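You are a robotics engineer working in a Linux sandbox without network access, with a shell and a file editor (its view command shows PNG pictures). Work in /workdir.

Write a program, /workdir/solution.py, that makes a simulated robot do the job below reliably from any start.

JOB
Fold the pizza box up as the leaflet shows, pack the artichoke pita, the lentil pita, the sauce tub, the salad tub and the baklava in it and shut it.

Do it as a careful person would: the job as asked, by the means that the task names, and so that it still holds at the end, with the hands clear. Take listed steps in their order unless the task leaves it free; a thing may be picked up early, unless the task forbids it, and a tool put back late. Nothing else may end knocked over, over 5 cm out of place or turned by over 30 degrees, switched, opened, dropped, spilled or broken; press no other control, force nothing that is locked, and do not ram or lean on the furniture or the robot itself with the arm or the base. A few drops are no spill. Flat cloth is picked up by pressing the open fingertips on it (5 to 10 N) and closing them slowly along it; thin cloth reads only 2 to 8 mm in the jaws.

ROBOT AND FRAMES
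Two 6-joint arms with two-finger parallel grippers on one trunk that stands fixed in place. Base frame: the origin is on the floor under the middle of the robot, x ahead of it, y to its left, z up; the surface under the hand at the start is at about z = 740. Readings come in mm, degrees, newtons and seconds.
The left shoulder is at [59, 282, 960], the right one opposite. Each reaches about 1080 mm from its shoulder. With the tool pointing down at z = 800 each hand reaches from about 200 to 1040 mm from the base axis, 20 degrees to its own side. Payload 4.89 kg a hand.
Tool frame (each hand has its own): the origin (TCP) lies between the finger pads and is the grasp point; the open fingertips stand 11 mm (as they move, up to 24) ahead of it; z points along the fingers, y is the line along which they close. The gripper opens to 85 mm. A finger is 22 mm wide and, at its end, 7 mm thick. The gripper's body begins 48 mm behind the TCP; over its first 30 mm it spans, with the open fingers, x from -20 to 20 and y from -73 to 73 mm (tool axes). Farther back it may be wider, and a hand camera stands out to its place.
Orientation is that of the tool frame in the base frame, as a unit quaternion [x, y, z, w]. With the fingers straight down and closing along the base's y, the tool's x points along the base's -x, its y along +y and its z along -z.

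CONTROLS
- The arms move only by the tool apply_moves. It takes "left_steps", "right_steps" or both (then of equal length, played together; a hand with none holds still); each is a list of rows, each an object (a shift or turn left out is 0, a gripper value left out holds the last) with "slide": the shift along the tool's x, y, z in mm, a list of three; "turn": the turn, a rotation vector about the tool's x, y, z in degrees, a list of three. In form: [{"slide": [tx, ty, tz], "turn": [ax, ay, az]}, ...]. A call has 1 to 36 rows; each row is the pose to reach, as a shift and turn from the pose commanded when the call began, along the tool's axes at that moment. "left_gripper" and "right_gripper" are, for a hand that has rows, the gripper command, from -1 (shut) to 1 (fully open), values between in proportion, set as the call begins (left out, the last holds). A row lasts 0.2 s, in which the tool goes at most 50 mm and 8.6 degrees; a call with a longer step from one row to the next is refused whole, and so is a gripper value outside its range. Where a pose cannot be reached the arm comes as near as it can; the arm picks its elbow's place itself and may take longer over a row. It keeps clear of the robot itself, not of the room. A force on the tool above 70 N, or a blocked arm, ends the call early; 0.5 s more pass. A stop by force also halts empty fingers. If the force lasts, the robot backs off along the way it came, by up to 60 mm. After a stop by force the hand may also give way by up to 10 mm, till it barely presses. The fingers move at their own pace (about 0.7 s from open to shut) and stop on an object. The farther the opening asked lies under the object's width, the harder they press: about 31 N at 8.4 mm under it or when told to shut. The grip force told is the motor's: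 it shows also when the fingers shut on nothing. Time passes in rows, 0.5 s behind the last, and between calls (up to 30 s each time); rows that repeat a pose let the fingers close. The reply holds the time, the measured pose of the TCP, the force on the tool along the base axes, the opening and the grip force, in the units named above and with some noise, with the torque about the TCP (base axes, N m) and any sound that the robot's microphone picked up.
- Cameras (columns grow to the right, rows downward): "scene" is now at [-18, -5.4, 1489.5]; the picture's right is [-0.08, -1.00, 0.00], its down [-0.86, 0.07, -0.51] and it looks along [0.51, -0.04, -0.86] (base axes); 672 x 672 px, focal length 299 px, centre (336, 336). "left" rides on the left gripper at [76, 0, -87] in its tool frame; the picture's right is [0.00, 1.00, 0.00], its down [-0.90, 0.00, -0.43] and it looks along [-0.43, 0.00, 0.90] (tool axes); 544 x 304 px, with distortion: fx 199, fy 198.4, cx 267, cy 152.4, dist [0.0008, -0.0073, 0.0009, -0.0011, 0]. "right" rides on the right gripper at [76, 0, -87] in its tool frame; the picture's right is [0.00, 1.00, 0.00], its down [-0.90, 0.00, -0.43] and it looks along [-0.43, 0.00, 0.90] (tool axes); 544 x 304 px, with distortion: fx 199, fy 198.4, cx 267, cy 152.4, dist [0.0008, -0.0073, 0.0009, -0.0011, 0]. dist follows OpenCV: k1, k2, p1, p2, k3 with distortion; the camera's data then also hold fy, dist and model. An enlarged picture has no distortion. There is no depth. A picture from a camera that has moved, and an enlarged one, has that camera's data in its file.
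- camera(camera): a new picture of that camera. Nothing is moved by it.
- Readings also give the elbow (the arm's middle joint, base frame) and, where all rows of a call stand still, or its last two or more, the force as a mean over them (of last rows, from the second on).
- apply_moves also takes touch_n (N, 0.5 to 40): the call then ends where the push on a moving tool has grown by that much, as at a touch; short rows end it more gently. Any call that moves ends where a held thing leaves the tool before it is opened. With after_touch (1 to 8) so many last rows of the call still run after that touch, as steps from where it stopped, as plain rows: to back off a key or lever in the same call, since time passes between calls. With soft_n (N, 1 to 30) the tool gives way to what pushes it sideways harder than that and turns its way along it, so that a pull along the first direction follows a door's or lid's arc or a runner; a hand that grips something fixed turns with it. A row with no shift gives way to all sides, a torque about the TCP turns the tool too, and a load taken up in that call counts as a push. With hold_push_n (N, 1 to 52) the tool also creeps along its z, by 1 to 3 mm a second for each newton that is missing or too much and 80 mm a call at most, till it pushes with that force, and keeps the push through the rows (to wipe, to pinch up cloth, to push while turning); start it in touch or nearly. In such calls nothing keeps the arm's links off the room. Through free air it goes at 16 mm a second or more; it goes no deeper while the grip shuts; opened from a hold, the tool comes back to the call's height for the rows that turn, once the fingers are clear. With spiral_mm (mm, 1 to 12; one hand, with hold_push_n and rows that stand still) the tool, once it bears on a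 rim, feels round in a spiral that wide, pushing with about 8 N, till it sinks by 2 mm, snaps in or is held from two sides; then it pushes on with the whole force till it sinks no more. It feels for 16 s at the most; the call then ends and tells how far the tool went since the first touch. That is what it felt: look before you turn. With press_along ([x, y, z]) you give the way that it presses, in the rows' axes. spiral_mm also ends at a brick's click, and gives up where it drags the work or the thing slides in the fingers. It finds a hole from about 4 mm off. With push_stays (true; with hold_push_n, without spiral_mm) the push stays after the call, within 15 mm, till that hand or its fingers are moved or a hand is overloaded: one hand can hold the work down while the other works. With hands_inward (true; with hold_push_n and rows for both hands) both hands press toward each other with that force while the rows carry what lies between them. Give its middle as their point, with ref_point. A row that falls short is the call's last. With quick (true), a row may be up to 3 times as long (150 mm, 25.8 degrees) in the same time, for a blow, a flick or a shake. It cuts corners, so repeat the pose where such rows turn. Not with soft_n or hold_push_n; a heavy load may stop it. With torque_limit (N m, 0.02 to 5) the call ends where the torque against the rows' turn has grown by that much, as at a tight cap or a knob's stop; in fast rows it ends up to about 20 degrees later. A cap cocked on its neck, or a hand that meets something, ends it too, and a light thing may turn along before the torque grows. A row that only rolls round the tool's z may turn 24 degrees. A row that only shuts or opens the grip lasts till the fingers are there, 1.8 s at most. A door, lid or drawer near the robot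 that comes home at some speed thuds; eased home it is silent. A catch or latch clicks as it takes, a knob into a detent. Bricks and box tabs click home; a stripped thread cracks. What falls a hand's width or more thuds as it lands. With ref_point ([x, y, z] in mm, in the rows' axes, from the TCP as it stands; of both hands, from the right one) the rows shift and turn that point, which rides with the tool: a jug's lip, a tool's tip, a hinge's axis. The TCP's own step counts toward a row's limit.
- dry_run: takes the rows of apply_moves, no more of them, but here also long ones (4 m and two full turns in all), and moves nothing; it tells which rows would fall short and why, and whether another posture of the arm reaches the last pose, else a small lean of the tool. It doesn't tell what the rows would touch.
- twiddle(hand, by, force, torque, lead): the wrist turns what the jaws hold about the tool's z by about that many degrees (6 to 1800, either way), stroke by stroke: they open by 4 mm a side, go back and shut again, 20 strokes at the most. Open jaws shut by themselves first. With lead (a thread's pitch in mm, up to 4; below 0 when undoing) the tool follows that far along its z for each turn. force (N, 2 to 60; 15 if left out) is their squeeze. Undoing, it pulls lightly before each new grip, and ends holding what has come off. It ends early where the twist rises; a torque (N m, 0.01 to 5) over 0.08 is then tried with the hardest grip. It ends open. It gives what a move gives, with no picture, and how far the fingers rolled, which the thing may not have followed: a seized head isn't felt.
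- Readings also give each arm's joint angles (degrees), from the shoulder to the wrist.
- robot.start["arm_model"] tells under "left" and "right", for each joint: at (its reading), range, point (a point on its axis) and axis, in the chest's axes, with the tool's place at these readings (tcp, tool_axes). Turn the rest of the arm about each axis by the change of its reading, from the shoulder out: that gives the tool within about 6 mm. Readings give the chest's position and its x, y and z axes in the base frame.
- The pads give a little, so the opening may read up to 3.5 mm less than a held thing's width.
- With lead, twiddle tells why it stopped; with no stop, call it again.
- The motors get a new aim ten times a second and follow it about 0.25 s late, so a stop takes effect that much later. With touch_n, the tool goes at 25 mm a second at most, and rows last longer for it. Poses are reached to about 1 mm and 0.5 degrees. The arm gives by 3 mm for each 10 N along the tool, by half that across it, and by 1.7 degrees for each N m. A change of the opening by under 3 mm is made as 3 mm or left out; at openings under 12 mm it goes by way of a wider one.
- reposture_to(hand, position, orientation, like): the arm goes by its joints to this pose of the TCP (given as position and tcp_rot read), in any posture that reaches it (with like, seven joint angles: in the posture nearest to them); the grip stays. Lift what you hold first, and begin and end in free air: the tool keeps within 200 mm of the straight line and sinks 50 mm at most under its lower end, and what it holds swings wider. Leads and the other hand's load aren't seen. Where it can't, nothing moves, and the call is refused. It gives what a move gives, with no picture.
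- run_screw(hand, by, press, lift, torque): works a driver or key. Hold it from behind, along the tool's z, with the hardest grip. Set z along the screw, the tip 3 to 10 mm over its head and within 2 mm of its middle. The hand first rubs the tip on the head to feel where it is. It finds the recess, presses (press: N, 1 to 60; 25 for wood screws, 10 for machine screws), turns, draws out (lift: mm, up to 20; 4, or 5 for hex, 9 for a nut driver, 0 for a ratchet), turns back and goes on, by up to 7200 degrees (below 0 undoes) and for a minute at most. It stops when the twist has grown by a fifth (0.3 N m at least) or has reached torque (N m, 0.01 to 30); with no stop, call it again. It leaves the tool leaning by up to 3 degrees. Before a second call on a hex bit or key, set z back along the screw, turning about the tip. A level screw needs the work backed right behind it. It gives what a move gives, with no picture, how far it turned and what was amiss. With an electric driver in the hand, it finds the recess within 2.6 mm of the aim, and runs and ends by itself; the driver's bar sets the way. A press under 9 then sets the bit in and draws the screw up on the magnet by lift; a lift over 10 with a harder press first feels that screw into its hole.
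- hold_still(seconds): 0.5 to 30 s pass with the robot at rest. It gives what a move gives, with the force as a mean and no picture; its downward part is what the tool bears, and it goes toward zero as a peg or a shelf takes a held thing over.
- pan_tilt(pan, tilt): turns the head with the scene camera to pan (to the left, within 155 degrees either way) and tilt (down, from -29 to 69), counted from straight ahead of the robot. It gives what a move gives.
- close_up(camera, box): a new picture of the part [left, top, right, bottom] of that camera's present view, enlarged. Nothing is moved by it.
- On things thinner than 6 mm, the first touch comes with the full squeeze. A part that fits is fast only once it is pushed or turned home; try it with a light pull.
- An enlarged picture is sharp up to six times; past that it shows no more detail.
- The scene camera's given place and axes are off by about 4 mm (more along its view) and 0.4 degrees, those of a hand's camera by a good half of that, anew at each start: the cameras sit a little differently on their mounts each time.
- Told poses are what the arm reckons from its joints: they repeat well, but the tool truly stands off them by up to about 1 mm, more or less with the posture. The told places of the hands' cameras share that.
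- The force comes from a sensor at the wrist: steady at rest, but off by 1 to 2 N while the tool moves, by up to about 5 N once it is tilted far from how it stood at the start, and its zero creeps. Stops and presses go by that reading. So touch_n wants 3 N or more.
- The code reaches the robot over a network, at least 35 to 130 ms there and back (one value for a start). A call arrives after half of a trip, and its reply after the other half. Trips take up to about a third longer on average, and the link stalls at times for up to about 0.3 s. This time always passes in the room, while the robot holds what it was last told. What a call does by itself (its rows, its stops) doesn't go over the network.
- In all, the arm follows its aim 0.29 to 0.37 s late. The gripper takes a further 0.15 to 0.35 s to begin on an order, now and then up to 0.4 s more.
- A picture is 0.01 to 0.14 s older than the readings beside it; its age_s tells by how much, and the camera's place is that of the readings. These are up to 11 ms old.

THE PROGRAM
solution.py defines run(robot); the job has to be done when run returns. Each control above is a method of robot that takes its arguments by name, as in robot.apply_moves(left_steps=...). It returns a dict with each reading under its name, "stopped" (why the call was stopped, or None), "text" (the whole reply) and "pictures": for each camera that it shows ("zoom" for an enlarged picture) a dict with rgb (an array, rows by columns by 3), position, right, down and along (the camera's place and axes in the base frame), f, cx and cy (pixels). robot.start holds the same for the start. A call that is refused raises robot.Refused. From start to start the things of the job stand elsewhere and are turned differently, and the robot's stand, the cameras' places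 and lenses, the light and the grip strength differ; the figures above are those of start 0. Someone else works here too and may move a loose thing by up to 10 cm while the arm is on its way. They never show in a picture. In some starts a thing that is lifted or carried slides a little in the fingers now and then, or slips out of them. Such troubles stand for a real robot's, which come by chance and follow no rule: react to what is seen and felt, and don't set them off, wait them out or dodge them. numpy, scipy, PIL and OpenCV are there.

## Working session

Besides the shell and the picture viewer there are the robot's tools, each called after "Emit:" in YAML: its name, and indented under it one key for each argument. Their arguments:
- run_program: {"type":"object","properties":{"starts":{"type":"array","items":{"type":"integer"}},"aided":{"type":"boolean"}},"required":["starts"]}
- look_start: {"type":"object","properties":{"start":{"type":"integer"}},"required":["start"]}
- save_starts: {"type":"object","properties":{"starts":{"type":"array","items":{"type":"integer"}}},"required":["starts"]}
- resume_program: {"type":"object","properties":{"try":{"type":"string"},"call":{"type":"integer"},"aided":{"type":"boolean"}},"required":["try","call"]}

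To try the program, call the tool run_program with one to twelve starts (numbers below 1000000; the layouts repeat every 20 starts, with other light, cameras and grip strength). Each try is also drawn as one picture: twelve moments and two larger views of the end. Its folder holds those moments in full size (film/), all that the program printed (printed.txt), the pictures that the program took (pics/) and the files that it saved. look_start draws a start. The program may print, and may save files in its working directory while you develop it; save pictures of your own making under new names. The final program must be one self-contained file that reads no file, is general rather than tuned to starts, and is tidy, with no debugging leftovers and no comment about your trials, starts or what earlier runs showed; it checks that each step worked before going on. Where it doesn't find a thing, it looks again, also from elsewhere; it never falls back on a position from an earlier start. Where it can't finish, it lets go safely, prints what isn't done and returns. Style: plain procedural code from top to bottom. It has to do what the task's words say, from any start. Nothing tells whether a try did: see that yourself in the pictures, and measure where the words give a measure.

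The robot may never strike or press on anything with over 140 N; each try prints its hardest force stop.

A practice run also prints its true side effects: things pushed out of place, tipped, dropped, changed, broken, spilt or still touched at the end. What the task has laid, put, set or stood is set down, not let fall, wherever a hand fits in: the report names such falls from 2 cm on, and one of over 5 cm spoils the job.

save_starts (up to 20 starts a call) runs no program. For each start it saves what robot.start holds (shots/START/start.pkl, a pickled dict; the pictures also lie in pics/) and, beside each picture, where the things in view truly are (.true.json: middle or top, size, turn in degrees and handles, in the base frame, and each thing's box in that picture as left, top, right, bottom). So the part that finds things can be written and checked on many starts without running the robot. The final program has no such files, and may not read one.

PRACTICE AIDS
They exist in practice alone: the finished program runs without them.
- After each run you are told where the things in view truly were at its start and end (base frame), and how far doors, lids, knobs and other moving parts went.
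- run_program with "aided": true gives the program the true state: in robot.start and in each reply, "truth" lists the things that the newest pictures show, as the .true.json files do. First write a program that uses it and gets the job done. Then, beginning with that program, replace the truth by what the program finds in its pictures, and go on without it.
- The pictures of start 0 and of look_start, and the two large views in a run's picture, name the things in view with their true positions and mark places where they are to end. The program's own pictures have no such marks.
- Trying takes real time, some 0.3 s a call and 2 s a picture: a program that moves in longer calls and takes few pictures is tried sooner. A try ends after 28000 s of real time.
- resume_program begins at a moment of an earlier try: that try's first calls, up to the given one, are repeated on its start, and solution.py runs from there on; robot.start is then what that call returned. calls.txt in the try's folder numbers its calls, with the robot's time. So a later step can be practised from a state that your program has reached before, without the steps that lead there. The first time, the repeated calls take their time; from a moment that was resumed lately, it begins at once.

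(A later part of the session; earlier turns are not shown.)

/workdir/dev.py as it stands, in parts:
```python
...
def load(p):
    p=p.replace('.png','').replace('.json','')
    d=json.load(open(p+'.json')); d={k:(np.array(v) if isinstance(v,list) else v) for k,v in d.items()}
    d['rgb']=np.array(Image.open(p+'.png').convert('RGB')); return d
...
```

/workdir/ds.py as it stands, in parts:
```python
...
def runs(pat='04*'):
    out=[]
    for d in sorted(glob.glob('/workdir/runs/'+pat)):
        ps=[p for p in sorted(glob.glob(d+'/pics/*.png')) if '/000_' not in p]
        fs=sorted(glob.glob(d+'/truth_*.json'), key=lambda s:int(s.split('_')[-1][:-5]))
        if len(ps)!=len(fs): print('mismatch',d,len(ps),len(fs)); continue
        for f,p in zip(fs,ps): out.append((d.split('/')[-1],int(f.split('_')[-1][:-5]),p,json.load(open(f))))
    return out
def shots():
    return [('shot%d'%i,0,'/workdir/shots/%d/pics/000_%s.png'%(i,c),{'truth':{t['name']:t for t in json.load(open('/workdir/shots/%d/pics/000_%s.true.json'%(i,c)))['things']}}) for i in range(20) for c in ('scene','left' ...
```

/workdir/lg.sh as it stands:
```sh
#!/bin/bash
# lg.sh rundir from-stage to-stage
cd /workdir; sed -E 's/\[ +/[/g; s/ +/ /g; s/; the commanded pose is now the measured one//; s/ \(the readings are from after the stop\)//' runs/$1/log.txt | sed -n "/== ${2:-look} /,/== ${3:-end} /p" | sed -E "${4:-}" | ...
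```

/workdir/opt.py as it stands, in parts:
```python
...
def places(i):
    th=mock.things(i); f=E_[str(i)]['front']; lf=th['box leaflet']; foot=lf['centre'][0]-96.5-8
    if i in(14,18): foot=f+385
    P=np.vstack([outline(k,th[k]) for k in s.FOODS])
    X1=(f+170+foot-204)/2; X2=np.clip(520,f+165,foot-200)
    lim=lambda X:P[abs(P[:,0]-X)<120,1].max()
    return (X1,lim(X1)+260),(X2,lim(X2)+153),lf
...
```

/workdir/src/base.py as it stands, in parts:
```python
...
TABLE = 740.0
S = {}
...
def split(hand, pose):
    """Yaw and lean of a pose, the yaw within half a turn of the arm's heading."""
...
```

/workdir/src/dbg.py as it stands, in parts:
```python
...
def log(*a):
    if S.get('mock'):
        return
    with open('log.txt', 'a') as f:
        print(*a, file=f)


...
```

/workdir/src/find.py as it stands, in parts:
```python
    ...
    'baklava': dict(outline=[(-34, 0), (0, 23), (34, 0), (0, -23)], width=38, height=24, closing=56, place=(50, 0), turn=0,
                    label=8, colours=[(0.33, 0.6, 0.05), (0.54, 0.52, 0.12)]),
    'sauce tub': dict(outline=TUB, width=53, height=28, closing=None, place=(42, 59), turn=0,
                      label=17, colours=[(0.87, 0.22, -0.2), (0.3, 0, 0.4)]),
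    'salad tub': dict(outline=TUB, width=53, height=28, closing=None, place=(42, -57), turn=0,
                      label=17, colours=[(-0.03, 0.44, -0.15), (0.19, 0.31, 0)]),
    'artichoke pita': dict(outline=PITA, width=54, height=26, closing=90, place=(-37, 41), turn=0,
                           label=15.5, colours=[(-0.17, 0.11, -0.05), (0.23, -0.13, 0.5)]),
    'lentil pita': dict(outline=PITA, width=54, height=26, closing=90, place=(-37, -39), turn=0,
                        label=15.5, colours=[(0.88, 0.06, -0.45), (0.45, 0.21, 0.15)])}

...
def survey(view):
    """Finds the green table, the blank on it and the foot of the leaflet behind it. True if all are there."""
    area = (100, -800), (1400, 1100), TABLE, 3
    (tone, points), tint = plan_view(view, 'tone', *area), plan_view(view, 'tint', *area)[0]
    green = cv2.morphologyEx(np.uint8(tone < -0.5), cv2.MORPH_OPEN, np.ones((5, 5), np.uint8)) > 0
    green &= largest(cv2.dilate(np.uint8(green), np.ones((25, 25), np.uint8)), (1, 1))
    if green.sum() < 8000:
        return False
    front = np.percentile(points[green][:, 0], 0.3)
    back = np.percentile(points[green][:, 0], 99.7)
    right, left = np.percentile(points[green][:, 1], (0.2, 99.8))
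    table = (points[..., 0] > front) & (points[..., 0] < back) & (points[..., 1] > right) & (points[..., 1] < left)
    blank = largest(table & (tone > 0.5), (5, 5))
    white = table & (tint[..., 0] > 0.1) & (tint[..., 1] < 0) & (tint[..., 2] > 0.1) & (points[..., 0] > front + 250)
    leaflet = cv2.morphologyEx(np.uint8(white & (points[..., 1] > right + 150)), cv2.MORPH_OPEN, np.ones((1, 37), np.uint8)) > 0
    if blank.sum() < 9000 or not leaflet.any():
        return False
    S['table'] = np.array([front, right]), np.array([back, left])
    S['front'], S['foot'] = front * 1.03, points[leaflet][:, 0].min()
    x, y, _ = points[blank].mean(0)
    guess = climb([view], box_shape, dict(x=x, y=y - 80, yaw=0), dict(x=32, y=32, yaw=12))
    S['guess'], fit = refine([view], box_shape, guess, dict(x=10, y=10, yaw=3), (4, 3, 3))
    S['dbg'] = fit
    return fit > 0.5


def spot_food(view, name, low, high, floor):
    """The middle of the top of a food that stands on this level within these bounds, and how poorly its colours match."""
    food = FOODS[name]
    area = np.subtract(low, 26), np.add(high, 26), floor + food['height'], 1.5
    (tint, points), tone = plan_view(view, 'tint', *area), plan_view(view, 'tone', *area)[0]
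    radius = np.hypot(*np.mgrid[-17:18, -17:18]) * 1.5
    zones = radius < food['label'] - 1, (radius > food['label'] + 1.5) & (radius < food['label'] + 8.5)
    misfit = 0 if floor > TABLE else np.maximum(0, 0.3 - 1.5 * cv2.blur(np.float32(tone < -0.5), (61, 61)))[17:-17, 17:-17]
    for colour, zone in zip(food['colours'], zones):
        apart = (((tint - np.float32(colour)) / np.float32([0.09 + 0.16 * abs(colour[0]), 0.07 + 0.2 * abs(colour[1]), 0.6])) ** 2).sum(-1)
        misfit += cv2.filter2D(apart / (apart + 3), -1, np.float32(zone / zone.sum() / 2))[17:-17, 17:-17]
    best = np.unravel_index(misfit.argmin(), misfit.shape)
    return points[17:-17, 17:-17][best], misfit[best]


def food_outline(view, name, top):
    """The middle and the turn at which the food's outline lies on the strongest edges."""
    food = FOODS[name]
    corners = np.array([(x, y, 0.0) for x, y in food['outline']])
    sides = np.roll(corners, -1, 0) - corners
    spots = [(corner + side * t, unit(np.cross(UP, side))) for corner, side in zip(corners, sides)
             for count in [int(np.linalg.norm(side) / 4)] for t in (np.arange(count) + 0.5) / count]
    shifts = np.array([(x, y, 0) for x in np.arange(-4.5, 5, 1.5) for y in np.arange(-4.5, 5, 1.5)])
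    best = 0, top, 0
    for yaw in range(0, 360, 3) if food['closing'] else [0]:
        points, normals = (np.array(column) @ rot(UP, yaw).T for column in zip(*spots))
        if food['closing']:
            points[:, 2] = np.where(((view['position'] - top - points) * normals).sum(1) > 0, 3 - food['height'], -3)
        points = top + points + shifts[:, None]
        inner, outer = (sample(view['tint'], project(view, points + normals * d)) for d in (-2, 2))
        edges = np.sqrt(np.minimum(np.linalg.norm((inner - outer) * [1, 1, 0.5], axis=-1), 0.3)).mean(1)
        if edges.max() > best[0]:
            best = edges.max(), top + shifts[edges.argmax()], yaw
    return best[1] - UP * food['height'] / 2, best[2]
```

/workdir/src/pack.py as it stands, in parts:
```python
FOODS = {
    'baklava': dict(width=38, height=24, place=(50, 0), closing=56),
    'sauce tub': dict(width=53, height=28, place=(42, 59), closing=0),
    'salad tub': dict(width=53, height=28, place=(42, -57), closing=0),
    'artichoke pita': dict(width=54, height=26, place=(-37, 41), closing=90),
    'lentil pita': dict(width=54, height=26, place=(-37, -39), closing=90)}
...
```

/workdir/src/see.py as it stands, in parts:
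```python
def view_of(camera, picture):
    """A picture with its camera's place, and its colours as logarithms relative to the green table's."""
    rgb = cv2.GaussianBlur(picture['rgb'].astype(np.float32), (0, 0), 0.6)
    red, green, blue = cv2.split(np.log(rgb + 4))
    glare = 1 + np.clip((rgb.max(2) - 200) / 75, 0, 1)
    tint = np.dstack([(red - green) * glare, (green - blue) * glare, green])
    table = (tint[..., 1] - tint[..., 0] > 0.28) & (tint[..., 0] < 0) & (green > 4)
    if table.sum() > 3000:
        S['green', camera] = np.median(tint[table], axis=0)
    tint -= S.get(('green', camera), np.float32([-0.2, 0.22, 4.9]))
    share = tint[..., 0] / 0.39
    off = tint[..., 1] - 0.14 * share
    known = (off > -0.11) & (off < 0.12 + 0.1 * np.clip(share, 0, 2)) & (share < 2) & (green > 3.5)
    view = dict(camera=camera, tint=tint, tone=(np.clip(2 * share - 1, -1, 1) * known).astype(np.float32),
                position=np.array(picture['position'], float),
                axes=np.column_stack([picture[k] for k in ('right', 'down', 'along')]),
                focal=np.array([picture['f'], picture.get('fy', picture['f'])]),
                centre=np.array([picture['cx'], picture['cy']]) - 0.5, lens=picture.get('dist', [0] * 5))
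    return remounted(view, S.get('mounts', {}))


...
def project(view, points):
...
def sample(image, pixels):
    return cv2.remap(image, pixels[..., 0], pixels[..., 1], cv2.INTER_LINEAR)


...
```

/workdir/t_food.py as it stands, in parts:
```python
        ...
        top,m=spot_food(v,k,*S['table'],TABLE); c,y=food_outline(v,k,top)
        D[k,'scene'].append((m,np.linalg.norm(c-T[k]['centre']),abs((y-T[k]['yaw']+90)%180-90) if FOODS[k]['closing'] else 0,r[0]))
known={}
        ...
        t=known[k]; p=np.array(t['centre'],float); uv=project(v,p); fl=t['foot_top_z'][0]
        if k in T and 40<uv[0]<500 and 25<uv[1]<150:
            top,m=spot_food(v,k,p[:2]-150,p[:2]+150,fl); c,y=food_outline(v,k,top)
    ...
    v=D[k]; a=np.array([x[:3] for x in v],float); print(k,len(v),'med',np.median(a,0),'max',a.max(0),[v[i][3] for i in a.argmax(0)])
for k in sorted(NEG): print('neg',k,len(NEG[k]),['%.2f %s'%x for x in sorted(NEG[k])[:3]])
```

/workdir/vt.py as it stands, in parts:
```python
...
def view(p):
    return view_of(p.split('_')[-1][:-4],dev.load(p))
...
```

View /tmp/m.png

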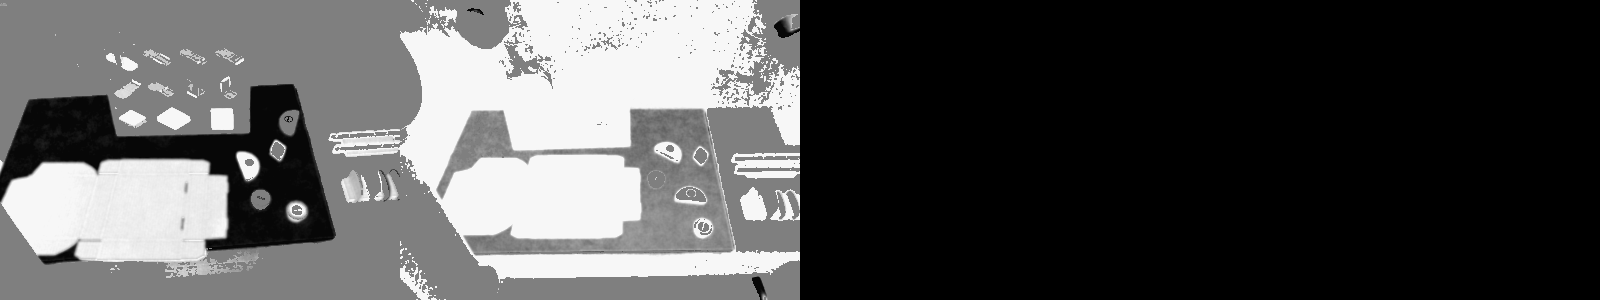

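```bash
cd /workdir && sed -i 's/(tint\[..., 0\] < 0) \& (green > 4)/(red < green) \& (blue < green) \& (green > 4)/' src/see.py && python3 t_food.py
```

```text
('artichoke pita', 'far') 39 med [0.12 2.69 0.  ] max [0.35 7.38 2.  ] ['start72/200', 'start29/030', 'start27/261']
('artichoke pita', 'farbox') 12 med [0.21 5.59 7.  ] max [  0.57 206.99  85.  ] ['start57/282', 'start46/282', 'start46/282']
('artichoke pita', 'near') 2 med [0.13 4.58 2.5 ] max [0.13 5.52 5.  ] ['start57/220', 'start57/220', 'start46/221']
('artichoke pita', 'nearbox') 12 med [0.23 2.31 1.  ] max [0.37 6.8  8.  ] ['start27/272', 'start57/261', 'start46/261']
('artichoke pita', 'scene') 20 med [0.23 4.25 1.  ] max [ 0.35 13.51  3.  ] ['shot9', 'shot5', 'shot9']
('baklava', 'far') 7 med [0.26 3.54 3.  ] max [0.46 3.64 3.  ] ['start27/046', 'start27/125', 'start27/011']
('baklava', 'near') 1 med [0.28 1.41 4.  ] max [0.28 1.41 4.  ] ['start46/210', 'start46/210', 'start46/210']
('baklava', 'nearbox') 14 med [0.27 2.69 2.  ] max [ 0.41 34.82 74.  ] ['start46/253', 'start46/253', 'start57/252']
('baklava', 'scene') 20 med [0.24 5.85 2.  ] max [  0.41 191.87  55.  ] ['shot12', 'shot14', 'shot14']
('lentil pita', 'farbox') 12 med [ 0.37 15.93  2.5 ] max [  0.43 141.23  89.  ] ['start27/303', 'start72/274', 'start57/282']
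('lentil pita', 'near') 5 med [0.39 2.69 3.  ] max [ 0.47  3.54 10.  ] ['start27/255', 'start27/246', 'start29/229']
('lentil pita', 'nearbox') 6 med [0.3  2.62 1.  ] max [  0.38 145.97   3.  ] ['start72/254', 'start72/254', 'start72/254']
('lentil pita', 'scene') 20 med [0.24 4.32 1.  ] max [  0.43 159.7   40.  ] ['shot6', 'shot9', 'shot9']
('salad tub', 'far') 14 med [0.15 2.69 0.  ] max [0.22 7.07 0.  ] ['start29/137', 'start29/117', 'start29/117']
('salad tub', 'nearbox') 8 med [0.28 2.06 0.  ] max [0.4  5.59 0.  ] ['start72/232', 'start57/252', 'start27/244']
('salad tub', 'scene') 20 med [0.17 5.62 0.  ] max [ 0.27 14.22  0.  ] ['shot6', 'shot5', 'shot0']
('sauce tub', 'far') 14 med [0.28 7.09 0.  ] max [  0.61 103.35   0.  ] ['start72/032', 'start27/212', 'start27/125']
('sauce tub', 'nearbox') 6 med [0.39 1.59 0.  ] max [0.46 5.1  0.  ] ['start72/222', 'start57/229', 'start27/233']
('sauce tub', 'scene') 20 med [0.25 4.02 0.  ] max [ 0.44 14.01  0.  ] ['shot6', 'shot5', 'shot0']
neg ('artichoke pita', 740) 25 ['0.44 start46/253', '0.44 start23/236', '0.44 start57/252']
neg ('artichoke pita', 743) 25 ['0.44 start57/240', '0.44 start46/253', '0.44 start23/236']
neg ('baklava', 740) 12 ['0.43 start46/221', '0.51 start23/227', '0.53 start29/242']
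neg ('baklava', 743) 12 ['0.44 start46/221', '0.47 start27/201', '0.49 start23/227']
neg ('lentil pita', 740) 16 ['0.42 start27/244', '0.42 start23/236', '0.44 start72/189']
neg ('lentil pita', 743) 16 ['0.38 start23/225', '0.38 start27/244', '0.39 start72/189']
neg ('salad tub', 740) 18 ['0.69 start46/229', '0.69 start57/229', '0.69 start46/221']
neg ('salad tub', 743) 18 ['0.69 start46/221', '0.69 start46/229', '0.69 start57/229']
neg ('sauce tub', 740) 21 ['0.54 start57/041', '0.54 start57/011', '0.54 start23/192']
neg ('sauce tub', 743) 21 ['0.49 start57/216', '0.52 start27/274', '0.53 start46/197']
```

```bash
cd /workdir && cat > cs.py <<'E'
from vt import *
import collections, pickle
D=collections.defaultdict(list)
for r in ds.runs('04*')+ds.runs('03[79]*')+ds.shots():
    c=dev.load(r[2]); I=cv2.GaussianBlur(c['rgb'].astype(np.float32),(0,0),0.6); L=np.log(I+4); w,y=L[...,0]-L[...,1],L[...,1]-L[...,2]
    m=(y-w>0.28)&(w<0)&(L[...,1]>4)&(y>0)
    if m.sum()<3000: continue
    ref=np.median(I[m],0); cam='scene' if 'scene' in r[2] else 'hand'; v=view(r[2])
    for k,t in r[3]['truth'].items():
        th=np.arange(24)*np.pi/12; ring=np.c_[np.cos(th),np.sin(th),0*th]
        if k=='pizza box' and r[1]<12:
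            top=np.array(t['centre'],float); parts={'body':ring*70}
        elif k in FOODS and t['centre'][2]<=760 and t['tilt']<3:
            p=np.array(t['centre'],float); uv=project(v,p); d=18 if cam=='scene' else 8
            if cam=='hand' and not(25<uv[0]<520 and 20<uv[1]<(170 if np.linalg.norm(v['position']-p)<230 else 150)): continue
            top,mis=spot_food(v,k,p[:2]-d,p[:2]+d,t['foot_top_z'][0]); R=FOODS[k]['label']
            if mis>0.5: continue
            parts={'body':ring*(R+5),'label':np.r_[ring*R*0.45,ring*R*0.72]}
        else: continue
        for pn,q in parts.items():
            D[k+' '+pn].append((np.median(sample(I,project(v,(top+q)[None]))[0],0),ref,cam,t['foot_top_z'][0],r[2]))
pickle.dump(dict(D),open('/tmp/cs.pkl','wb'))
E
python3 cs.py | grep -v mismatch; cat > cs2.py <<'E'
import pickle,numpy as np,sys
np.set_printoptions(precision=2,suppress=True,linewidth=200)
D=pickle.load(open('/tmp/cs.pkl','rb'))
def F(v,o,c):
    L=np.log((v+o)/(c-v)); return np.c_[L[:,0]-L[:,1],L[:,1]-L[:,2],L[:,1]]
def feats(o,c): return {k:F(np.array([x[0] for x in v]),o,c)-F(np.array([x[1] for x in v]),o,c) for k,v in D.items()}
for o in (0,4,10,20,40):
  for c in (1e5,500,400,350,320,300):
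    f=feats(o,c); sd=np.array([x.std(0)[:2] for x in f.values()]); mu=np.array([x.mean(0)[:2] for x in f.values()])
    print('%.3f'%(np.sqrt(sd.prod(1)).mean()/np.sqrt(mu.std(0).prod())),end=' ')
  print(o)
for k,f in feats(float(sys.argv[1]),float(sys.argv[2])).items(): print(k,len(f),f.min(0),f.mean(0),f.max(0),f.std(0))
E
python3 cs2.py 4 400
```

```text
nan nan nan nan nan nan 0
0.249 0.238 0.247 0.262 0.282 0.307 4
0.244 0.240 0.252 0.270 0.292 0.317 10
0.239 0.246 0.262 0.283 0.307 0.335 20
0.238 0.261 0.283 0.308 0.337 0.368 40
pizza box body 120 [ 0.17 -0.45 -4.3 ] [ 0.54  0.1  -0.49] [0.75 0.29 0.59] [0.13 0.2  1.71]
baklava body 89 [ 0.41  0.29 -0.4 ] [0.85 0.71 0.16] [1.   1.02 0.65] [0.1  0.15 0.25]
baklava label 89 [ 0.31  0.46 -0.47] [0.54 0.76 0.07] [0.78 0.96 0.52] [0.09 0.13 0.25]
artichoke pita body 186 [ 0.15 -0.41  0.2 ] [ 0.32 -0.14  0.95] [ 0.49 -0.04  1.35] [0.06 0.06 0.21]
artichoke pita label 186 [-0.39  0.04 -0.85] [-0.26  0.16  0.01] [-0.02  0.25  0.42] [0.06 0.03 0.22]
sauce tub body 73 [ 0.24 -0.18  0.06] [0.52 0.04 0.79] [0.77 0.13 1.31] [0.11 0.06 0.29]
sauce tub label 73 [ 1.07  0.11 -0.97] [ 1.35  0.27 -0.34] [1.54 0.43 0.17] [0.09 0.06 0.27]
salad tub body 90 [ 0.17  0.18 -0.85] [ 0.27  0.43 -0.03] [0.35 0.64 0.39] [0.04 0.09 0.27]
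salad tub label 90 [-0.1   0.36 -0.98] [-0.03  0.51 -0.17] [0.03 0.65 0.2 ] [0.03 0.06 0.26]
lentil pita body 85 [ 0.55  0.24 -0.63] [0.73 0.31 0.2 ] [0.89 0.41 0.58] [0.07 0.04 0.26]
lentil pita label 85 [ 0.56 -0.13 -1.47] [ 1.14  0.01 -0.51] [1.51 0.28 0.41] [0.23 0.12 0.43]/workdir/cs2.py:5: RuntimeWarning: divide by zero encountered in log
  L=np.log((v+o)/(c-v)); return np.c_[L[:,0]-L[:,1],L[:,1]-L[:,2],L[:,1]]
/workdir/cs2.py:5: RuntimeWarning: invalid value encountered in subtract
  L=np.log((v+o)/(c-v)); return np.c_[L[:,0]-L[:,1],L[:,1]-L[:,2],L[:,1]]
numpy/_core/_methods.py:190: RuntimeWarning: invalid value encountered in subtract
  x = asanyarray(arr - arrmean)
```

```bash
cd /workdir && python3 - <<'E'
s=open('src/see.py').read()
a=s.index("    rgb = cv2.Gauss"); b=s.index("    view = dict(camera")
s=s[:a]+"""    rgb = cv2.GaussianBlur(picture['rgb'].astype(np.float32), (0, 0), 0.6)
    red, green, blue = cv2.split(np.log((rgb + 6) / (400 - rgb)))
    tint = np.dstack([red - green, green - blue, green])
    table = (2 * green - red - blue > 0.38) & (red < green) & (blue < green) & (rgb[..., 1] > 50)
    if table.sum() > 3000:
        S['green', camera] = np.median(tint[table], axis=0)
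    tint -= S.get(('green', camera), np.float32([-0.28, 0.3, -0.7]))
    share = tint[..., 0] / 0.58
    off = tint[..., 1] - 0.19 * share
    known = (off > -0.15) & (off < 0.16 + 0.12 * np.clip(share, 0, 2)) & (share < 1.8) & (rgb[..., 1] > 28)
"""+s[b:]
open('src/see.py','w').write(s)
s=open('src/find.py').read()
for a,b in [("(0.33, 0.6, 0.05), (0.54, 0.52, 0.12)","(0.53, 0.75, 0.07), (0.85, 0.7, 0.16)"),("(0.87, 0.22, -0.2), (0.3, 0, 0.4)","(1.33, 0.27, -0.33), (0.52, 0.04, 0.8)"),("(-0.03, 0.44, -0.15), (0.19, 0.31, 0)","(-0.03, 0.5, -0.17), (0.27, 0.42, -0.03)"),("(-0.17, 0.11, -0.05), (0.23, -0.13, 0.5)","(-0.26, 0.16, 0), (0.32, -0.14, 0.95)"),("(0.88, 0.06, -0.45), (0.45, 0.21, 0.15)","(1.22, -0.03, -0.6), (0.73, 0.31, 0.2)")]: s=s.replace(a,b)
a=s.index("    misfit = 0 if"); b=s.index("def food_outline")
s=s[:a]+"""    match = 1 if floor > TABLE else np.minimum(1, 0.3 + 4 * cv2.blur(np.float32(tone < -0.5), (61, 61)))
    for colour, zone in zip(food['colours'], zones):
        apart = (((tint - np.float32(colour)) / np.float32([0.1 + 0.09 * abs(colour[0]), 0.08 + 0.16 * abs(colour[1]), 0.6])) ** 2).sum(-1)
        match = match * cv2.filter2D(1 / (1 + apart / 4) ** 2, -1, np.float32(zone / zone.sum()))
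    best = np.unravel_index(match[17:-17, 17:-17].argmax(), np.subtract(match.shape, 34))
    return points[17:-17, 17:-17][best], np.sqrt(match[17:-17, 17:-17][best])


"""+s[b:]
s=s.replace("and how poorly its colours match","and how well its colours match").replace("(tint[..., 0] > 0.1) & (tint[..., 1] < 0) & (tint[..., 2] > 0.1)","(tint[..., 0] > 0.1) & (tint[..., 1] < 0.05) & (tint[..., 2] > 0.15)").replace("axis=-1), 0.3))","axis=-1), 0.45))")
open('src/find.py','w').write(s)
s=open('t_food.py').read()
s=s.replace("25<uv[1]<150","25<uv[1]<(172 if np.linalg.norm(v['position']-p)<230 else 150)").replace(".append((m,",".append((1-m,").replace("sorted(NEG[k])[:3]","sorted((1-a,b) for a,b in NEG[k])[:2]")
open('t_food.py','w').write(s)
E
sed -i 's/if mis>0.5/if mis<0.3/' cs.py; python3 t_food.py; python3 cs.py >/dev/null; python3 cs2.py 6 400 2>/dev/null | tail -11
```

```text
('artichoke pita', 'far') 39 med [0.23 2.69 0.  ] max [0.45 7.38 2.  ] ['start72/032', 'start29/046', 'start27/261']
('artichoke pita', 'farbox') 12 med [0.36 5.42 5.5 ] max [  0.88 206.99  85.  ] ['start57/282', 'start46/282', 'start46/282']
('artichoke pita', 'near') 12 med [0.43 1.83 1.  ] max [0.57 5.52 5.  ] ['start46/242', 'start57/220', 'start46/221']
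('artichoke pita', 'nearbox') 12 med [0.36 2.31 1.  ] max [0.54 4.72 8.  ] ['start72/243', 'start57/250', 'start46/261']
('artichoke pita', 'scene') 20 med [0.44 4.25 1.  ] max [ 0.66 13.51  3.  ] ['shot9', 'shot5', 'shot0']
('baklava', 'far') 7 med [0.31 2.06 0.  ] max [0.38 3.64 3.  ] ['start27/125', 'start27/125', 'start27/011']
('baklava', 'near') 6 med [0.38 2.39 2.5 ] max [0.5  4.72 3.  ] ['start27/214', 'start57/207', 'start27/214']
('baklava', 'nearbox') 14 med [0.46 2.69 1.  ] max [ 0.69 10.31  5.  ] ['start29/218', 'start57/252', 'start46/253']
('baklava', 'scene') 20 med [0.38 4.68 1.  ] max [ 0.56 17.    7.  ] ['shot9', 'shot9', 'shot14']
('lentil pita', 'farbox') 12 med [0.43 3.41 1.5 ] max [  0.88 143.4   89.  ] ['start23/278', 'start57/282', 'start29/271']
('lentil pita', 'near') 11 med [0.45 2.06 0.  ] max [ 0.59  2.69 10.  ] ['start72/245', 'start27/255', 'start29/229']
('lentil pita', 'nearbox') 6 med [0.48 2.46 1.  ] max [0.66 5.66 2.  ] ['start72/254', 'start57/261', 'start23/257']
('lentil pita', 'scene') 20 med [0.48 4.46 1.  ] max [ 0.6 14.6  3. ] ['shot9', 'shot9', 'shot3']
('salad tub', 'far') 14 med [0.23 2.69 0.  ] max [0.32 7.07 0.  ] ['start57/205', 'start29/117', 'start29/117']
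('salad tub', 'near') 6 med [0.35 2.39 0.  ] max [0.39 3.54 0.  ] ['start46/232', 'start57/231', 'start27/236']
('salad tub', 'nearbox') 8 med [0.46 1.74 0.  ] max [0.61 4.12 0.  ] ['start72/232', 'start57/252', 'start27/244']
('salad tub', 'scene') 20 med [0.32 5.62 0.  ] max [ 0.41 14.22  0.  ] ['shot6', 'shot5', 'shot0']
('sauce tub', 'far') 14 med [0.24 6.45 0.  ] max [0.59 8.25 0.  ] ['start72/032', 'start72/011', 'start27/125']
('sauce tub', 'near') 6 med [0.41 1.83 0.  ] max [0.5  3.54 0.  ] ['start72/213', 'start29/209', 'start27/225']
('sauce tub', 'nearbox') 6 med [0.5  1.59 0.  ] max [0.62 3.64 0.  ] ['start72/222', 'start29/218', 'start27/233']
('sauce tub', 'scene') 20 med [0.4  4.02 0.  ] max [ 0.8  14.01  0.  ] ['shot1', 'shot5', 'shot0']
neg ('artichoke pita', 740) 25 ['0.74 start46/253', '0.75 start23/205']
neg ('artichoke pita', 743) 25 ['0.74 start46/253', '0.75 start23/205']
neg ('baklava', 740) 12 ['0.77 start46/221', '0.77 start23/227']
neg ('baklava', 743) 12 ['0.77 start46/221', '0.77 start23/227']
neg ('lentil pita', 740) 16 ['0.84 start27/244', '0.86 start72/189']
neg ('lentil pita', 743) 16 ['0.81 start72/222', '0.83 start46/229']
neg ('salad tub', 740) 18 ['0.91 start57/229', '0.91 start23/225']
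neg ('salad tub', 743) 18 ['0.91 start57/229', '0.91 start23/225']
neg ('sauce tub', 740) 21 ['0.87 start57/041', '0.87 start57/026']
neg ('sauce tub', 743) 21 ['0.84 start57/216', '0.87 start57/011']
pizza box body 120 [ 0.16 -0.45 -3.9 ] [ 0.53  0.1  -0.42] [0.75 0.29 0.58] [0.13 0.2  1.55]
baklava body 87 [ 0.66  0.36 -0.4 ] [0.86 0.72 0.17] [1.   1.03 0.64] [0.07 0.13 0.24]
baklava label 87 [ 0.29  0.46 -0.47] [0.53 0.77 0.08] [0.73 0.97 0.5 ] [0.07 0.12 0.23]
artichoke pita body 186 [ 0.15 -0.41  0.2 ] [ 0.32 -0.13  0.95] [ 0.49 -0.04  1.35] [0.06 0.06 0.21]
artichoke pita label 186 [-0.38  0.04 -0.84] [-0.26  0.16  0.01] [-0.02  0.24  0.46] [0.06 0.03 0.22]
sauce tub body 100 [ 0.19 -0.15  0.06] [0.47 0.06 0.84] [0.72 0.14 1.31] [0.13 0.04 0.26]
sauce tub label 100 [ 1.14  0.14 -0.97] [ 1.38  0.26 -0.31] [1.59 0.41 0.11] [0.11 0.05 0.24]
salad tub body 90 [ 0.19  0.18 -0.84] [ 0.27  0.42 -0.03] [0.35 0.63 0.38] [0.04 0.08 0.26]
salad tub label 90 [-0.1   0.35 -0.96] [-0.03  0.5  -0.17] [0.03 0.64 0.2 ] [0.03 0.06 0.26]
lentil pita body 77 [ 0.64  0.23 -0.62] [0.75 0.32 0.19] [0.89 0.41 0.73] [0.06 0.04 0.27]
lentil pita label 77 [ 0.95 -0.14 -1.44] [ 1.2  -0.03 -0.61] [ 1.55  0.21 -0.11] [0.12 0.08 0.32]
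```

```bash
cd /workdir
grep -n -i -A14 "def gripper\|def finger\|def caps" kin.py | head -60; grep -h -c "click" runs/040*/log.txt
```

```text
31:def caps(hand,p,R,w):
32-    k=ik(hand,p,R); T=lambda x,y,z:p+R@[x,y,z]
33-    L=tiplen(w); C={}
34-    for s in (1,-1):
35-        for x in (-7,7):
36-            C['pad%d%d'%(s,x)]=(T(x,s*(w/2+3.5),L-4),T(x,s*(w/2+3.5),L-36),4)
37-        C['fol%d'%s]=(T(0,s*(w/2+8),L-32),T(0,s*(w/2+20),L-52),13)
38-        C['link%d'%s]=(T(0,s*(w/2+20),L-52),T(0,s*50,-75),15)
39-    C['palm']=(T(0,-20,-68),T(0,20,-68),20)
40-    C['body']=(T(0,0,-110),T(0,0,-260),41)
41-    C['cam']=(T(45,0,-105),T(65,0,-105),24)
42-    if k and 'w' in k:
43-        C['w2']=(k['w'],k['w2']-k['a']*18,42); C['w1']=(k['w2'],k['w1']+k['n']*18,42)
44-        C['fore']=(k['w1'],k['el2'],42); C['elbow']=(k['el2'],k['el']-k['n']*10,60)
45-        C['upper']=(k['sh'],k['el'],52); C['sh']=(k['sh']-k['n']*10,k['base'],62); C['base']=(k['base'],k['base']-[0,0,160],62)
2
2
2
2
2
```

```bash
cd /workdir && cat > arr.py <<'E'
import numpy as np, sys
from scipy.optimize import minimize
from vt import FOODS
names=['artichoke pita','lentil pita','sauce tub','salad tub','baklava']
def R(a): a=np.radians(a); return np.array([[np.cos(a),-np.sin(a)],[np.sin(a),np.cos(a)]])
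def nrm(P):
    d=np.roll(P,-1,0)-P; return d[:,::-1]*[1,-1]/np.linalg.norm(d,axis=1)[:,None]
def gap(A,B):
    N=np.vstack([nrm(A),nrm(B)]); a,b=A@N.T,B@N.T
    return np.maximum(b.min(0)-a.max(0),a.min(0)-b.max(0)).max()
def rect(u0,u1,h): return np.array([(u0,-h),(u1,-h),(u1,h),(u0,h)],float)
EARS=[rect(43,100,1.5)+[0,103],rect(-100,-43,1.5)+[0,103]]
def gaps(v):
    v=v.reshape(5,3); G=[]; P=[]
    for n,(x,y,a) in zip(names,v):
        f=FOODS[n]; p=np.array(f['outline'],float)@R(a).T+[x,y]; c=R(a+(f['closing'] or 0)); w=f['width']/2+3
        G+=[91-p[:,0].max()+3,91+p[:,0].min()+3,p[:,1].min()+91+3,101-p[:,1].max()]
        L=rect(-w-26,w+26,13)@c.T+[x,y]
        G+=[100-L[:,0].max()+3,100+L[:,0].min()+3,L[:,1].min()+97+3]+[gap(L,e)+3 for e in EARS]
        for q in P: G+=[gap(p,q),gap(rect(-w-7.5,w+7.5,11)@c.T+[x,y],q)]
        P.append(p)
    return np.array(G)
if __name__=='__main__':
  rng=np.random.default_rng(int(sys.argv[1])); out=[]
  import time; t=time.time()
  while time.time()-t<100:
    v=np.c_[rng.uniform(-60,60,(5,2)),rng.uniform(0,360,5)].ravel()
    r=minimize(lambda z:-z[-1],np.r_[v,gaps(v).min()],constraints={'type':'ineq','fun':lambda z:gaps(z[:-1])-z[-1]},method='SLSQP',options=dict(maxiter=60,eps=0.05))
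    out.append((gaps(r.x[:-1]).min(),r.x[:-1]))
  out.sort(key=lambda o:-o[0]); print(len(out))
  for g,v in out[:4]: print('%.1f'%g,[tuple(int(round(x)) for x in (a,b,c%360)) for a,b,c in v.reshape(5,3)])
E
python3 arr.py 1 > /tmp/a1 & python3 arr.py 2 > /tmp/a2; wait; cat /tmp/a1 /tmp/a2
```

```text
35
11.2 [(44, 6, 338), (-47, 43, 150), (28, -56, 174), (-56, -32, 266), (42, 68, 140)]
11.0 [(-49, 22, 144), (23, -48, 123), (57, 16, 292), (1, 64, 170), (-47, -48, 344)]
10.7 [(-49, 41, 145), (-25, -36, 215), (35, 64, 179), (57, -7, 99), (42, -62, 142)]
10.5 [(-37, -47, 241), (39, -47, 236), (-57, 38, 65), (5, 52, 306), (61, 44, 50)]
35
12.7 [(16, 61, 14), (47, -5, 324), (5, -55, 342), (-55, -28, 268), (-59, 42, 238)]
12.0 [(32, 35, 129), (-47, -5, 34), (-8, -56, 10), (-39, 63, 38), (56, -39, 41)]
11.4 [(31, 54, 300), (-48, 29, 144), (56, -31, 65), (-6, -45, 144), (-63, -39, 54)]
11.2 [(-36, 10, 175), (34, -26, 100), (40, 63, 142), (-36, -56, 180), (-36, 71, 147)]
```

```bash
cd /workdir && cat runs/0{2,3,4}*/log.txt | grep -E "^ +#[0-9]+ " | sed -E 's/^ +#[0-9]+ //; s/[0-9.-]+/N/g; s/left|right/H/g' | tr '|' '\n' | sed 's/^ //' | cut -c1-190 | sort | uniq -c | sort -rn | head -24; python3 - <<'E'
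import numpy as np, arr
from scipy.optimize import minimize
def g2(v):
    w=v.copy(); a=arr.gaps(v); f=arr.FOODS['baklava']; f['closing']=-56; w[-1]+=112; b=arr.gaps(w); f['closing']=56
    return np.r_[a,b]
v=np.array([(16, 61, 14), (47, -5, 324), (5, -55, 342), (-55, -28, 268), (-59, 42, 238)],float).ravel()
r=minimize(lambda z:-z[-1],np.r_[v,g2(v).min()],constraints={'type':'ineq','fun':lambda z:g2(z[:-1])-z[-1]},method='SLSQP',options=dict(maxiter=100,eps=0.05))
print(g2(r.x[:-1]).min(), r.x[:-1].reshape(5,3).round())
E
```

```text
    644 stopped in row N (H hand): the held thing H the tool; the commanded pose is now the measured one
     25 stopped in row N (H hand): the force on the tool changed by as much as was asked; the commanded pose now lies on the row's line, as far along as the tool got
     19 stopped in row N (H hand): the force on the tool passed its limit at N N (the readings are from after the stop); the commanded pose is now the measured one
     11 hardest press of base, trunk or arm so far: N N
      8 heard: click, click
      5 heard: thud
      3 H hand out of reach, approached as far as the arm can: row N (row N: joint N at its end (N is at the shoulder); short by N mm and N degrees)
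      2 the H forearm leant on something, up to N N
      1 the H upper arm leant on something, up to N N 
      1 hardest press of base, trunk or arm so far: N N 
      1 H hand out of reach, approached as far as the arm can: row N (row N: the arm would meet the robot's body; short by N mm and N degrees) 
      1 H hand out of reach, approached as far as the arm can: row N (row N: the arm would meet the robot's body; short by N mm and N degrees)
      1 H hand out of reach, approached as far as the arm can: row N (row N: the arm would meet the other arm; short by N mm and N degrees) 
      1 H hand out of reach, approached as far as the arm can: row N (row N: the arm would meet the other arm; short by N mm and N degrees)
12.599973978219513 [[ 29.  61.  14.]
 [ 47.  -8. 324.]
 [  2. -55. 349.]
 [-55. -25. 281.]
 [-52.  43. 211.]]
```

```bash
cd /workdir && grep -l places.json *.py; cat mk.sh; sed -n 1,200p mock.py | head -90
```

```text
solution.py
#!/bin/bash
cd /workdir; cat "$@" > solution.py; python3 -m py_compile solution.py
"""Kinematic stand-in for the robot: reports reach and clearance problems of a program."""
import numpy as np, json, pickle, kin
from scipy.spatial.transform import Rotation as Rot
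def things(i):
    th={}
    for c in ['scene','left','right']:
        for t in json.load(open(f'/workdir/shots/{i}/pics/000_{c}.true.json'))['things']: th[t['name']]=t
    if 'box leaflet' not in th:
        th['box leaflet']={'name':'box leaflet','centre':{9:[1036,330,873],14:[770,150,873],18:[820,190,873]}[i],'yaw':-90}
    return th
class Mock:
    class Refused(Exception): pass
    def __init__(s,i,margin=25):
        s.start=pickle.load(open(f'/workdir/shots/{i}/start.pkl','rb')); s.th=things(i)
        s.start['truth']=list(s.th.values()); s.t=0; s.n=0; s.margin=margin; s.tag=''; s.worst={}
        s.pose={h:(np.array(s.start[h+'_position']),Rot.from_quat(s.start[h+'_tcp_rot']).as_matrix()) for h in('left','right')}
        s.w={'left':85,'right':85}
    def reply(s):
        r=dict(s.start); r['time_s']=s.t; r['text']=''
        for h in s.pose:
            r[h+'_position']=s.pose[h][0].tolist(); r[h+'_tcp_rot']=Rot.from_matrix(s.pose[h][1]).as_quat().tolist(); r[h+'_grip_width']=s.w[h]
        return r
    def apply_moves(s,left_steps=None,right_steps=None,left_gripper=None,right_gripper=None,**o):
        rows={h:r for h,r in(('left',left_steps),('right',right_steps)) if r}; p0=dict(s.pose); s.n+=1
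        for h,g in(('left',left_gripper),('right',right_gripper)):
            if g is not None: s.w[h]=(g+1)*42.5
        n=len(list(rows.values())[0]); assert n<=36
        for k in range(n):
            for h in rows:
                r=rows[h][k]; s.pose[h]=(p0[h][0]+p0[h][1]@r['slide'],p0[h][1]@Rot.from_rotvec(r['turn'],degrees=True).as_matrix())
            for key,(d,what) in kin.check(s.pose,s.w,s.th['box leaflet']).items():
                if d<s.worst.get((s.tag,key),(s.margin,))[0]: s.worst[(s.tag,key)]=(d,what,s.n)
        s.t+=0.2*n+0.75
        return s.reply()
    def hold_still(s,seconds): s.t+=seconds; return s.reply()
    def camera(s,**k): return s.reply()
    close_up=camera
    def report(s):
        return '; '.join('%s %s %.0f %s #%d'%(*k,*v) for k,v in s.worst.items())
```

```bash
cd /workdir && for s in 27 29 46 57 72; do ./lg.sh 040_start$s front carry 's/ (box|lbe|rbe|lfe|rfe|ls|rs)[ =][^ ]*//g; s/ y-?[0-9]+ t0//' | grep -E "^(pinched|upright|rest|pull|open|roll|look)" | awk '{printf "%s | ", $0} END {print ""}' | sed -E 's/ t[0-9]+ r\[[^]]*\]//g; s/l\[[^]]*\] F\[[^]]*\] w[0-9/]+//g' | cut -c1-900; done; ./lg.sh 040_start29 shut end 's/ (lbe|rbe|lfe|rfe|ls|rs|fw|iw|wt)=[^ ]*//g'
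```

```text
pinched F[-4.2 -2.7 2.7] w3/20 iw=23 wt=64 | upright F[-3.7 -0.8 -8.1] w3/21 fw=68 iw=10 wt=25 | rest F[-0.5 0.7 -0.2] w60/0 fw=31 iw=18 wt=49 | roll F[2.2 -3.7 2.3] w47/1 fw=86 iw=22 wt=60 | roll F[1.4 -2.2 5.7] w44/2 fw=91 iw=27 wt=57 | roll F[-1.5 -8.2 18.7] w42/8 fw=91 iw=39 wt=56 | roll F[1.2 -2.4 -1.3] w44/1 fw=80 iw=24 wt=64 | roll F[1.5 -1.1 2.5] w42/0 fw=80 iw=26 wt=69 | roll F[0.7 1. 4.9] w36/4 fw=81 iw=36 wt=80 | roll F[0.9 3.1 10.1] w31/4 fw=83 iw=60 wt=68 | pull F[-0.7 -1. 5.8] w9/26  fw=90 iw=109 wt=71 | open F[0.1 0.5 0.2] w30/0 heard: click, click fw=90 iw=98 wt=81 | look fw=90 iw=98 wt=81 | 
pinched F[0.7 -2.6 0.3] w3/20 iw=22 wt=65 | upright F[4.3 -1.5 -9.7] w3/21 fw=69 iw=10 wt=23 | rest F[0.1 -0.1 -0.6] w60/0 fw=31 iw=18 wt=48 | roll F[-1.4 -2.7 1.4] w45/1 fw=83 iw=24 wt=55 | roll F[-1.5 -1.8 3.2] w41/1 fw=86 iw=36 wt=55 | roll F[-1.4 -0.5 3.8] w36/1 fw=86 iw=36 wt=77 | roll F[1.6 1.4 3.1] w31/1 fw=87 iw=44 wt=88 | pull F[0.8 1.4 2.6] w14/25  fw=90 iw=104 wt=71 | pull F[2.8 6.1 2.8] w9/26  fw=90 iw=109 wt=72 | open F[0.1 -0.2 -0.3] w30/0 heard: click, click fw=90 iw=99 wt=80 | look fw=90 iw=99 wt=80 | 
pinched F[0. -3.3 0.5] w3/23 iw=22 wt=65 | upright F[2.1 0.5 -12.7] w3/23 fw=68 iw=11 wt=23 | rest F[-0.5 -0.2 -0.6] w60/0 fw=31 iw=19 wt=48 | roll F[-1.6 -5.2 3.4] w47/1 fw=86 iw=22 wt=61 | roll F[0.2 -6. 6. ] w44/4 fw=92 iw=26 wt=57 | roll F[-0.8 -2.3 18.6] w38/4 fw=91 iw=46 wt=52 | roll F[-0.9 -4.1 0.6] w45/1 fw=79 iw=24 wt=64 | roll F[1.1 -1.7 3. ] w41/1 fw=82 iw=30 wt=68 | roll F[0.3 0.5 5. ] w37/2 fw=82 iw=36 wt=81 | roll F[0.3 3.9 7.5] w31/3 fw=85 iw=64 wt=70 | pull F[1.5 -2. 4.9] w9/28  fw=90 iw=110 wt=70 | open F[0.3 0. -0.4] w30/0 heard: click, click fw=90 iw=98 wt=81 | look fw=90 iw=98 wt=81 | 
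pinched F[1. 1.1 0.2] w3/37 iw=22 wt=65 | upright F[2.5 -0.5 -9.8] w3/36 fw=67 iw=11 wt=25 | rest F[-0. 0.5 -0.1] w60/0 fw=30 iw=18 wt=49 | roll F[1.1 -2.1 2. ] w46/1 fw=84 iw=20 wt=64 | roll F[-0.5 -0.2 6.1] w44/1 fw=90 iw=25 wt=60 | roll F[-1.1 -3.6 16.3] w39/4 fw=91 iw=32 wt=71 | roll F[1.2 -1.1 -1.7] w44/1 fw=77 iw=22 wt=65 | roll F[2.7 0.4 3.6] w42/1 fw=81 iw=28 wt=67 | roll F[0.7 2. 5.1] w36/2 fw=81 iw=35 wt=81 | roll F[2.9 10.7 4.1] w32/6 fw=85 iw=68 wt=69 | pull F[-0.7 4.2 6.7] w9/42  fw=90 iw=109 wt=71 | open F[-0.1 0.3 -0.3] w30/0 heard: click, click fw=90 iw=98 wt=81 | look fw=90 iw=98 wt=81 | 
pinched F[-1.6 -1.3 1.2] w3/18 iw=21 wt=66 | upright F[2.4 0.4 -13.3] w3/18 fw=68 iw=12 wt=22 | rest F[-0.2 -0.3 -0.1] w60/0 fw=31 iw=18 wt=47 | roll F[-1.2 -3.6 -0.3] w45/1 fw=83 iw=22 wt=57 | roll F[0.7 -1.8 1.7] w41/1 fw=85 iw=32 wt=60 | roll F[-1.5 0.9 4.3] w37/3 fw=85 iw=38 wt=73 | roll F[-1.3 1.9 3.8] w31/2 fw=87 iw=45 wt=87 | pull F[1.8 5.9 2. ] w18/22  fw=89 iw=95 wt=76 | pull F[0.7 7.9 1.7] w9/23  fw=90 iw=110 wt=71 | open F[-0.4 -0.8 0.2] w30/0 heard: click, click fw=90 iw=98 wt=81 | look fw=90 iw=98 wt=81 | 
== shut from call 214
lowered t456 r[0.2 -121.5 74.3] F[-1.5 -2.5 7.6] w0/16 l[-0.1 34. 118. ] F[1. -0.2 3.7] w0/16 llw=94 l=64 lf=56 rlw=93 box 717,70,741 y-2 t0
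caught t462 r[0.2 -95.7 128.1] F[0.1 -0.2 1.2] w71/0 l[0.1 34.3 117.8] F[0.4 -0.6 2.1] w0/19 bw=90 llw=94 l=68 lf=55 rlw=93 box 717,70,741 y-2 t0
stop t464 r[0. -95.8 127.9] F[-0.4 0.1 0.7] w71/0 l[0.2 123.1 59.2] F[1.1 0.9 1. ] w0/16 bw=90 l=68 lf=55 box 717,69,741 y-2 t0
bend t465 r[0.5 -84.9 114.7] F[0.2 -1. 1.2] w71/0 l[0.1 123.1 59.2] F[0.8 1.1 0.9] w0/16 bw=90 l=71 lf=61 box 717,69,741 y-2 t0
bend t466 r[0.8 -73.6 105.6] F[0.3 -2.4 1.4] w71/1 l[0.1 123.6 59.2] F[-0.1 2. 0.5] w0/16 bw=90 l=74 lf=76 box 717,69,741 y-2 t0
bend t468 r[0.4 -61.6 99.3] F[-0.9 -2.1 1. ] w70/2 l[0.1 123.7 59.2] F[0. 2.7 0.6] w0/16 bw=89 l=76 lf=99 box 717,69,741 y-2 t0
bend t469 r[0.4 -63.4 86.3] F[-0.9 -2.9 2.4] w70/3 l[0.1 124.1 59.2] F[0.9 3.4 1. ] w0/15 bw=88 l=83 lf=95 box 717,69,741 y-2 t0
shut t471 r[0.5 -88.6 69.5] F[0.1 -0.2 0.9] w70/1 l[-0.2 123.1 59.2] F[0.4 0.3 0.6] w0/19 bw=88 lf=88 box 717,66,741 y-2 t0
free t473 r[0.2 -88.3 169.4] F[0.1 -0.2 -0.6] w70/0 l[-0.7 175.2 171.4] F[0.2 -0.7 0.1] w0/19 bw=88 l=92 lf=88 box 717,66,741 y-2 t0
look bw=88 l=92 lf=88 box 717,66,741 y-2 t0
== end at call 230
```

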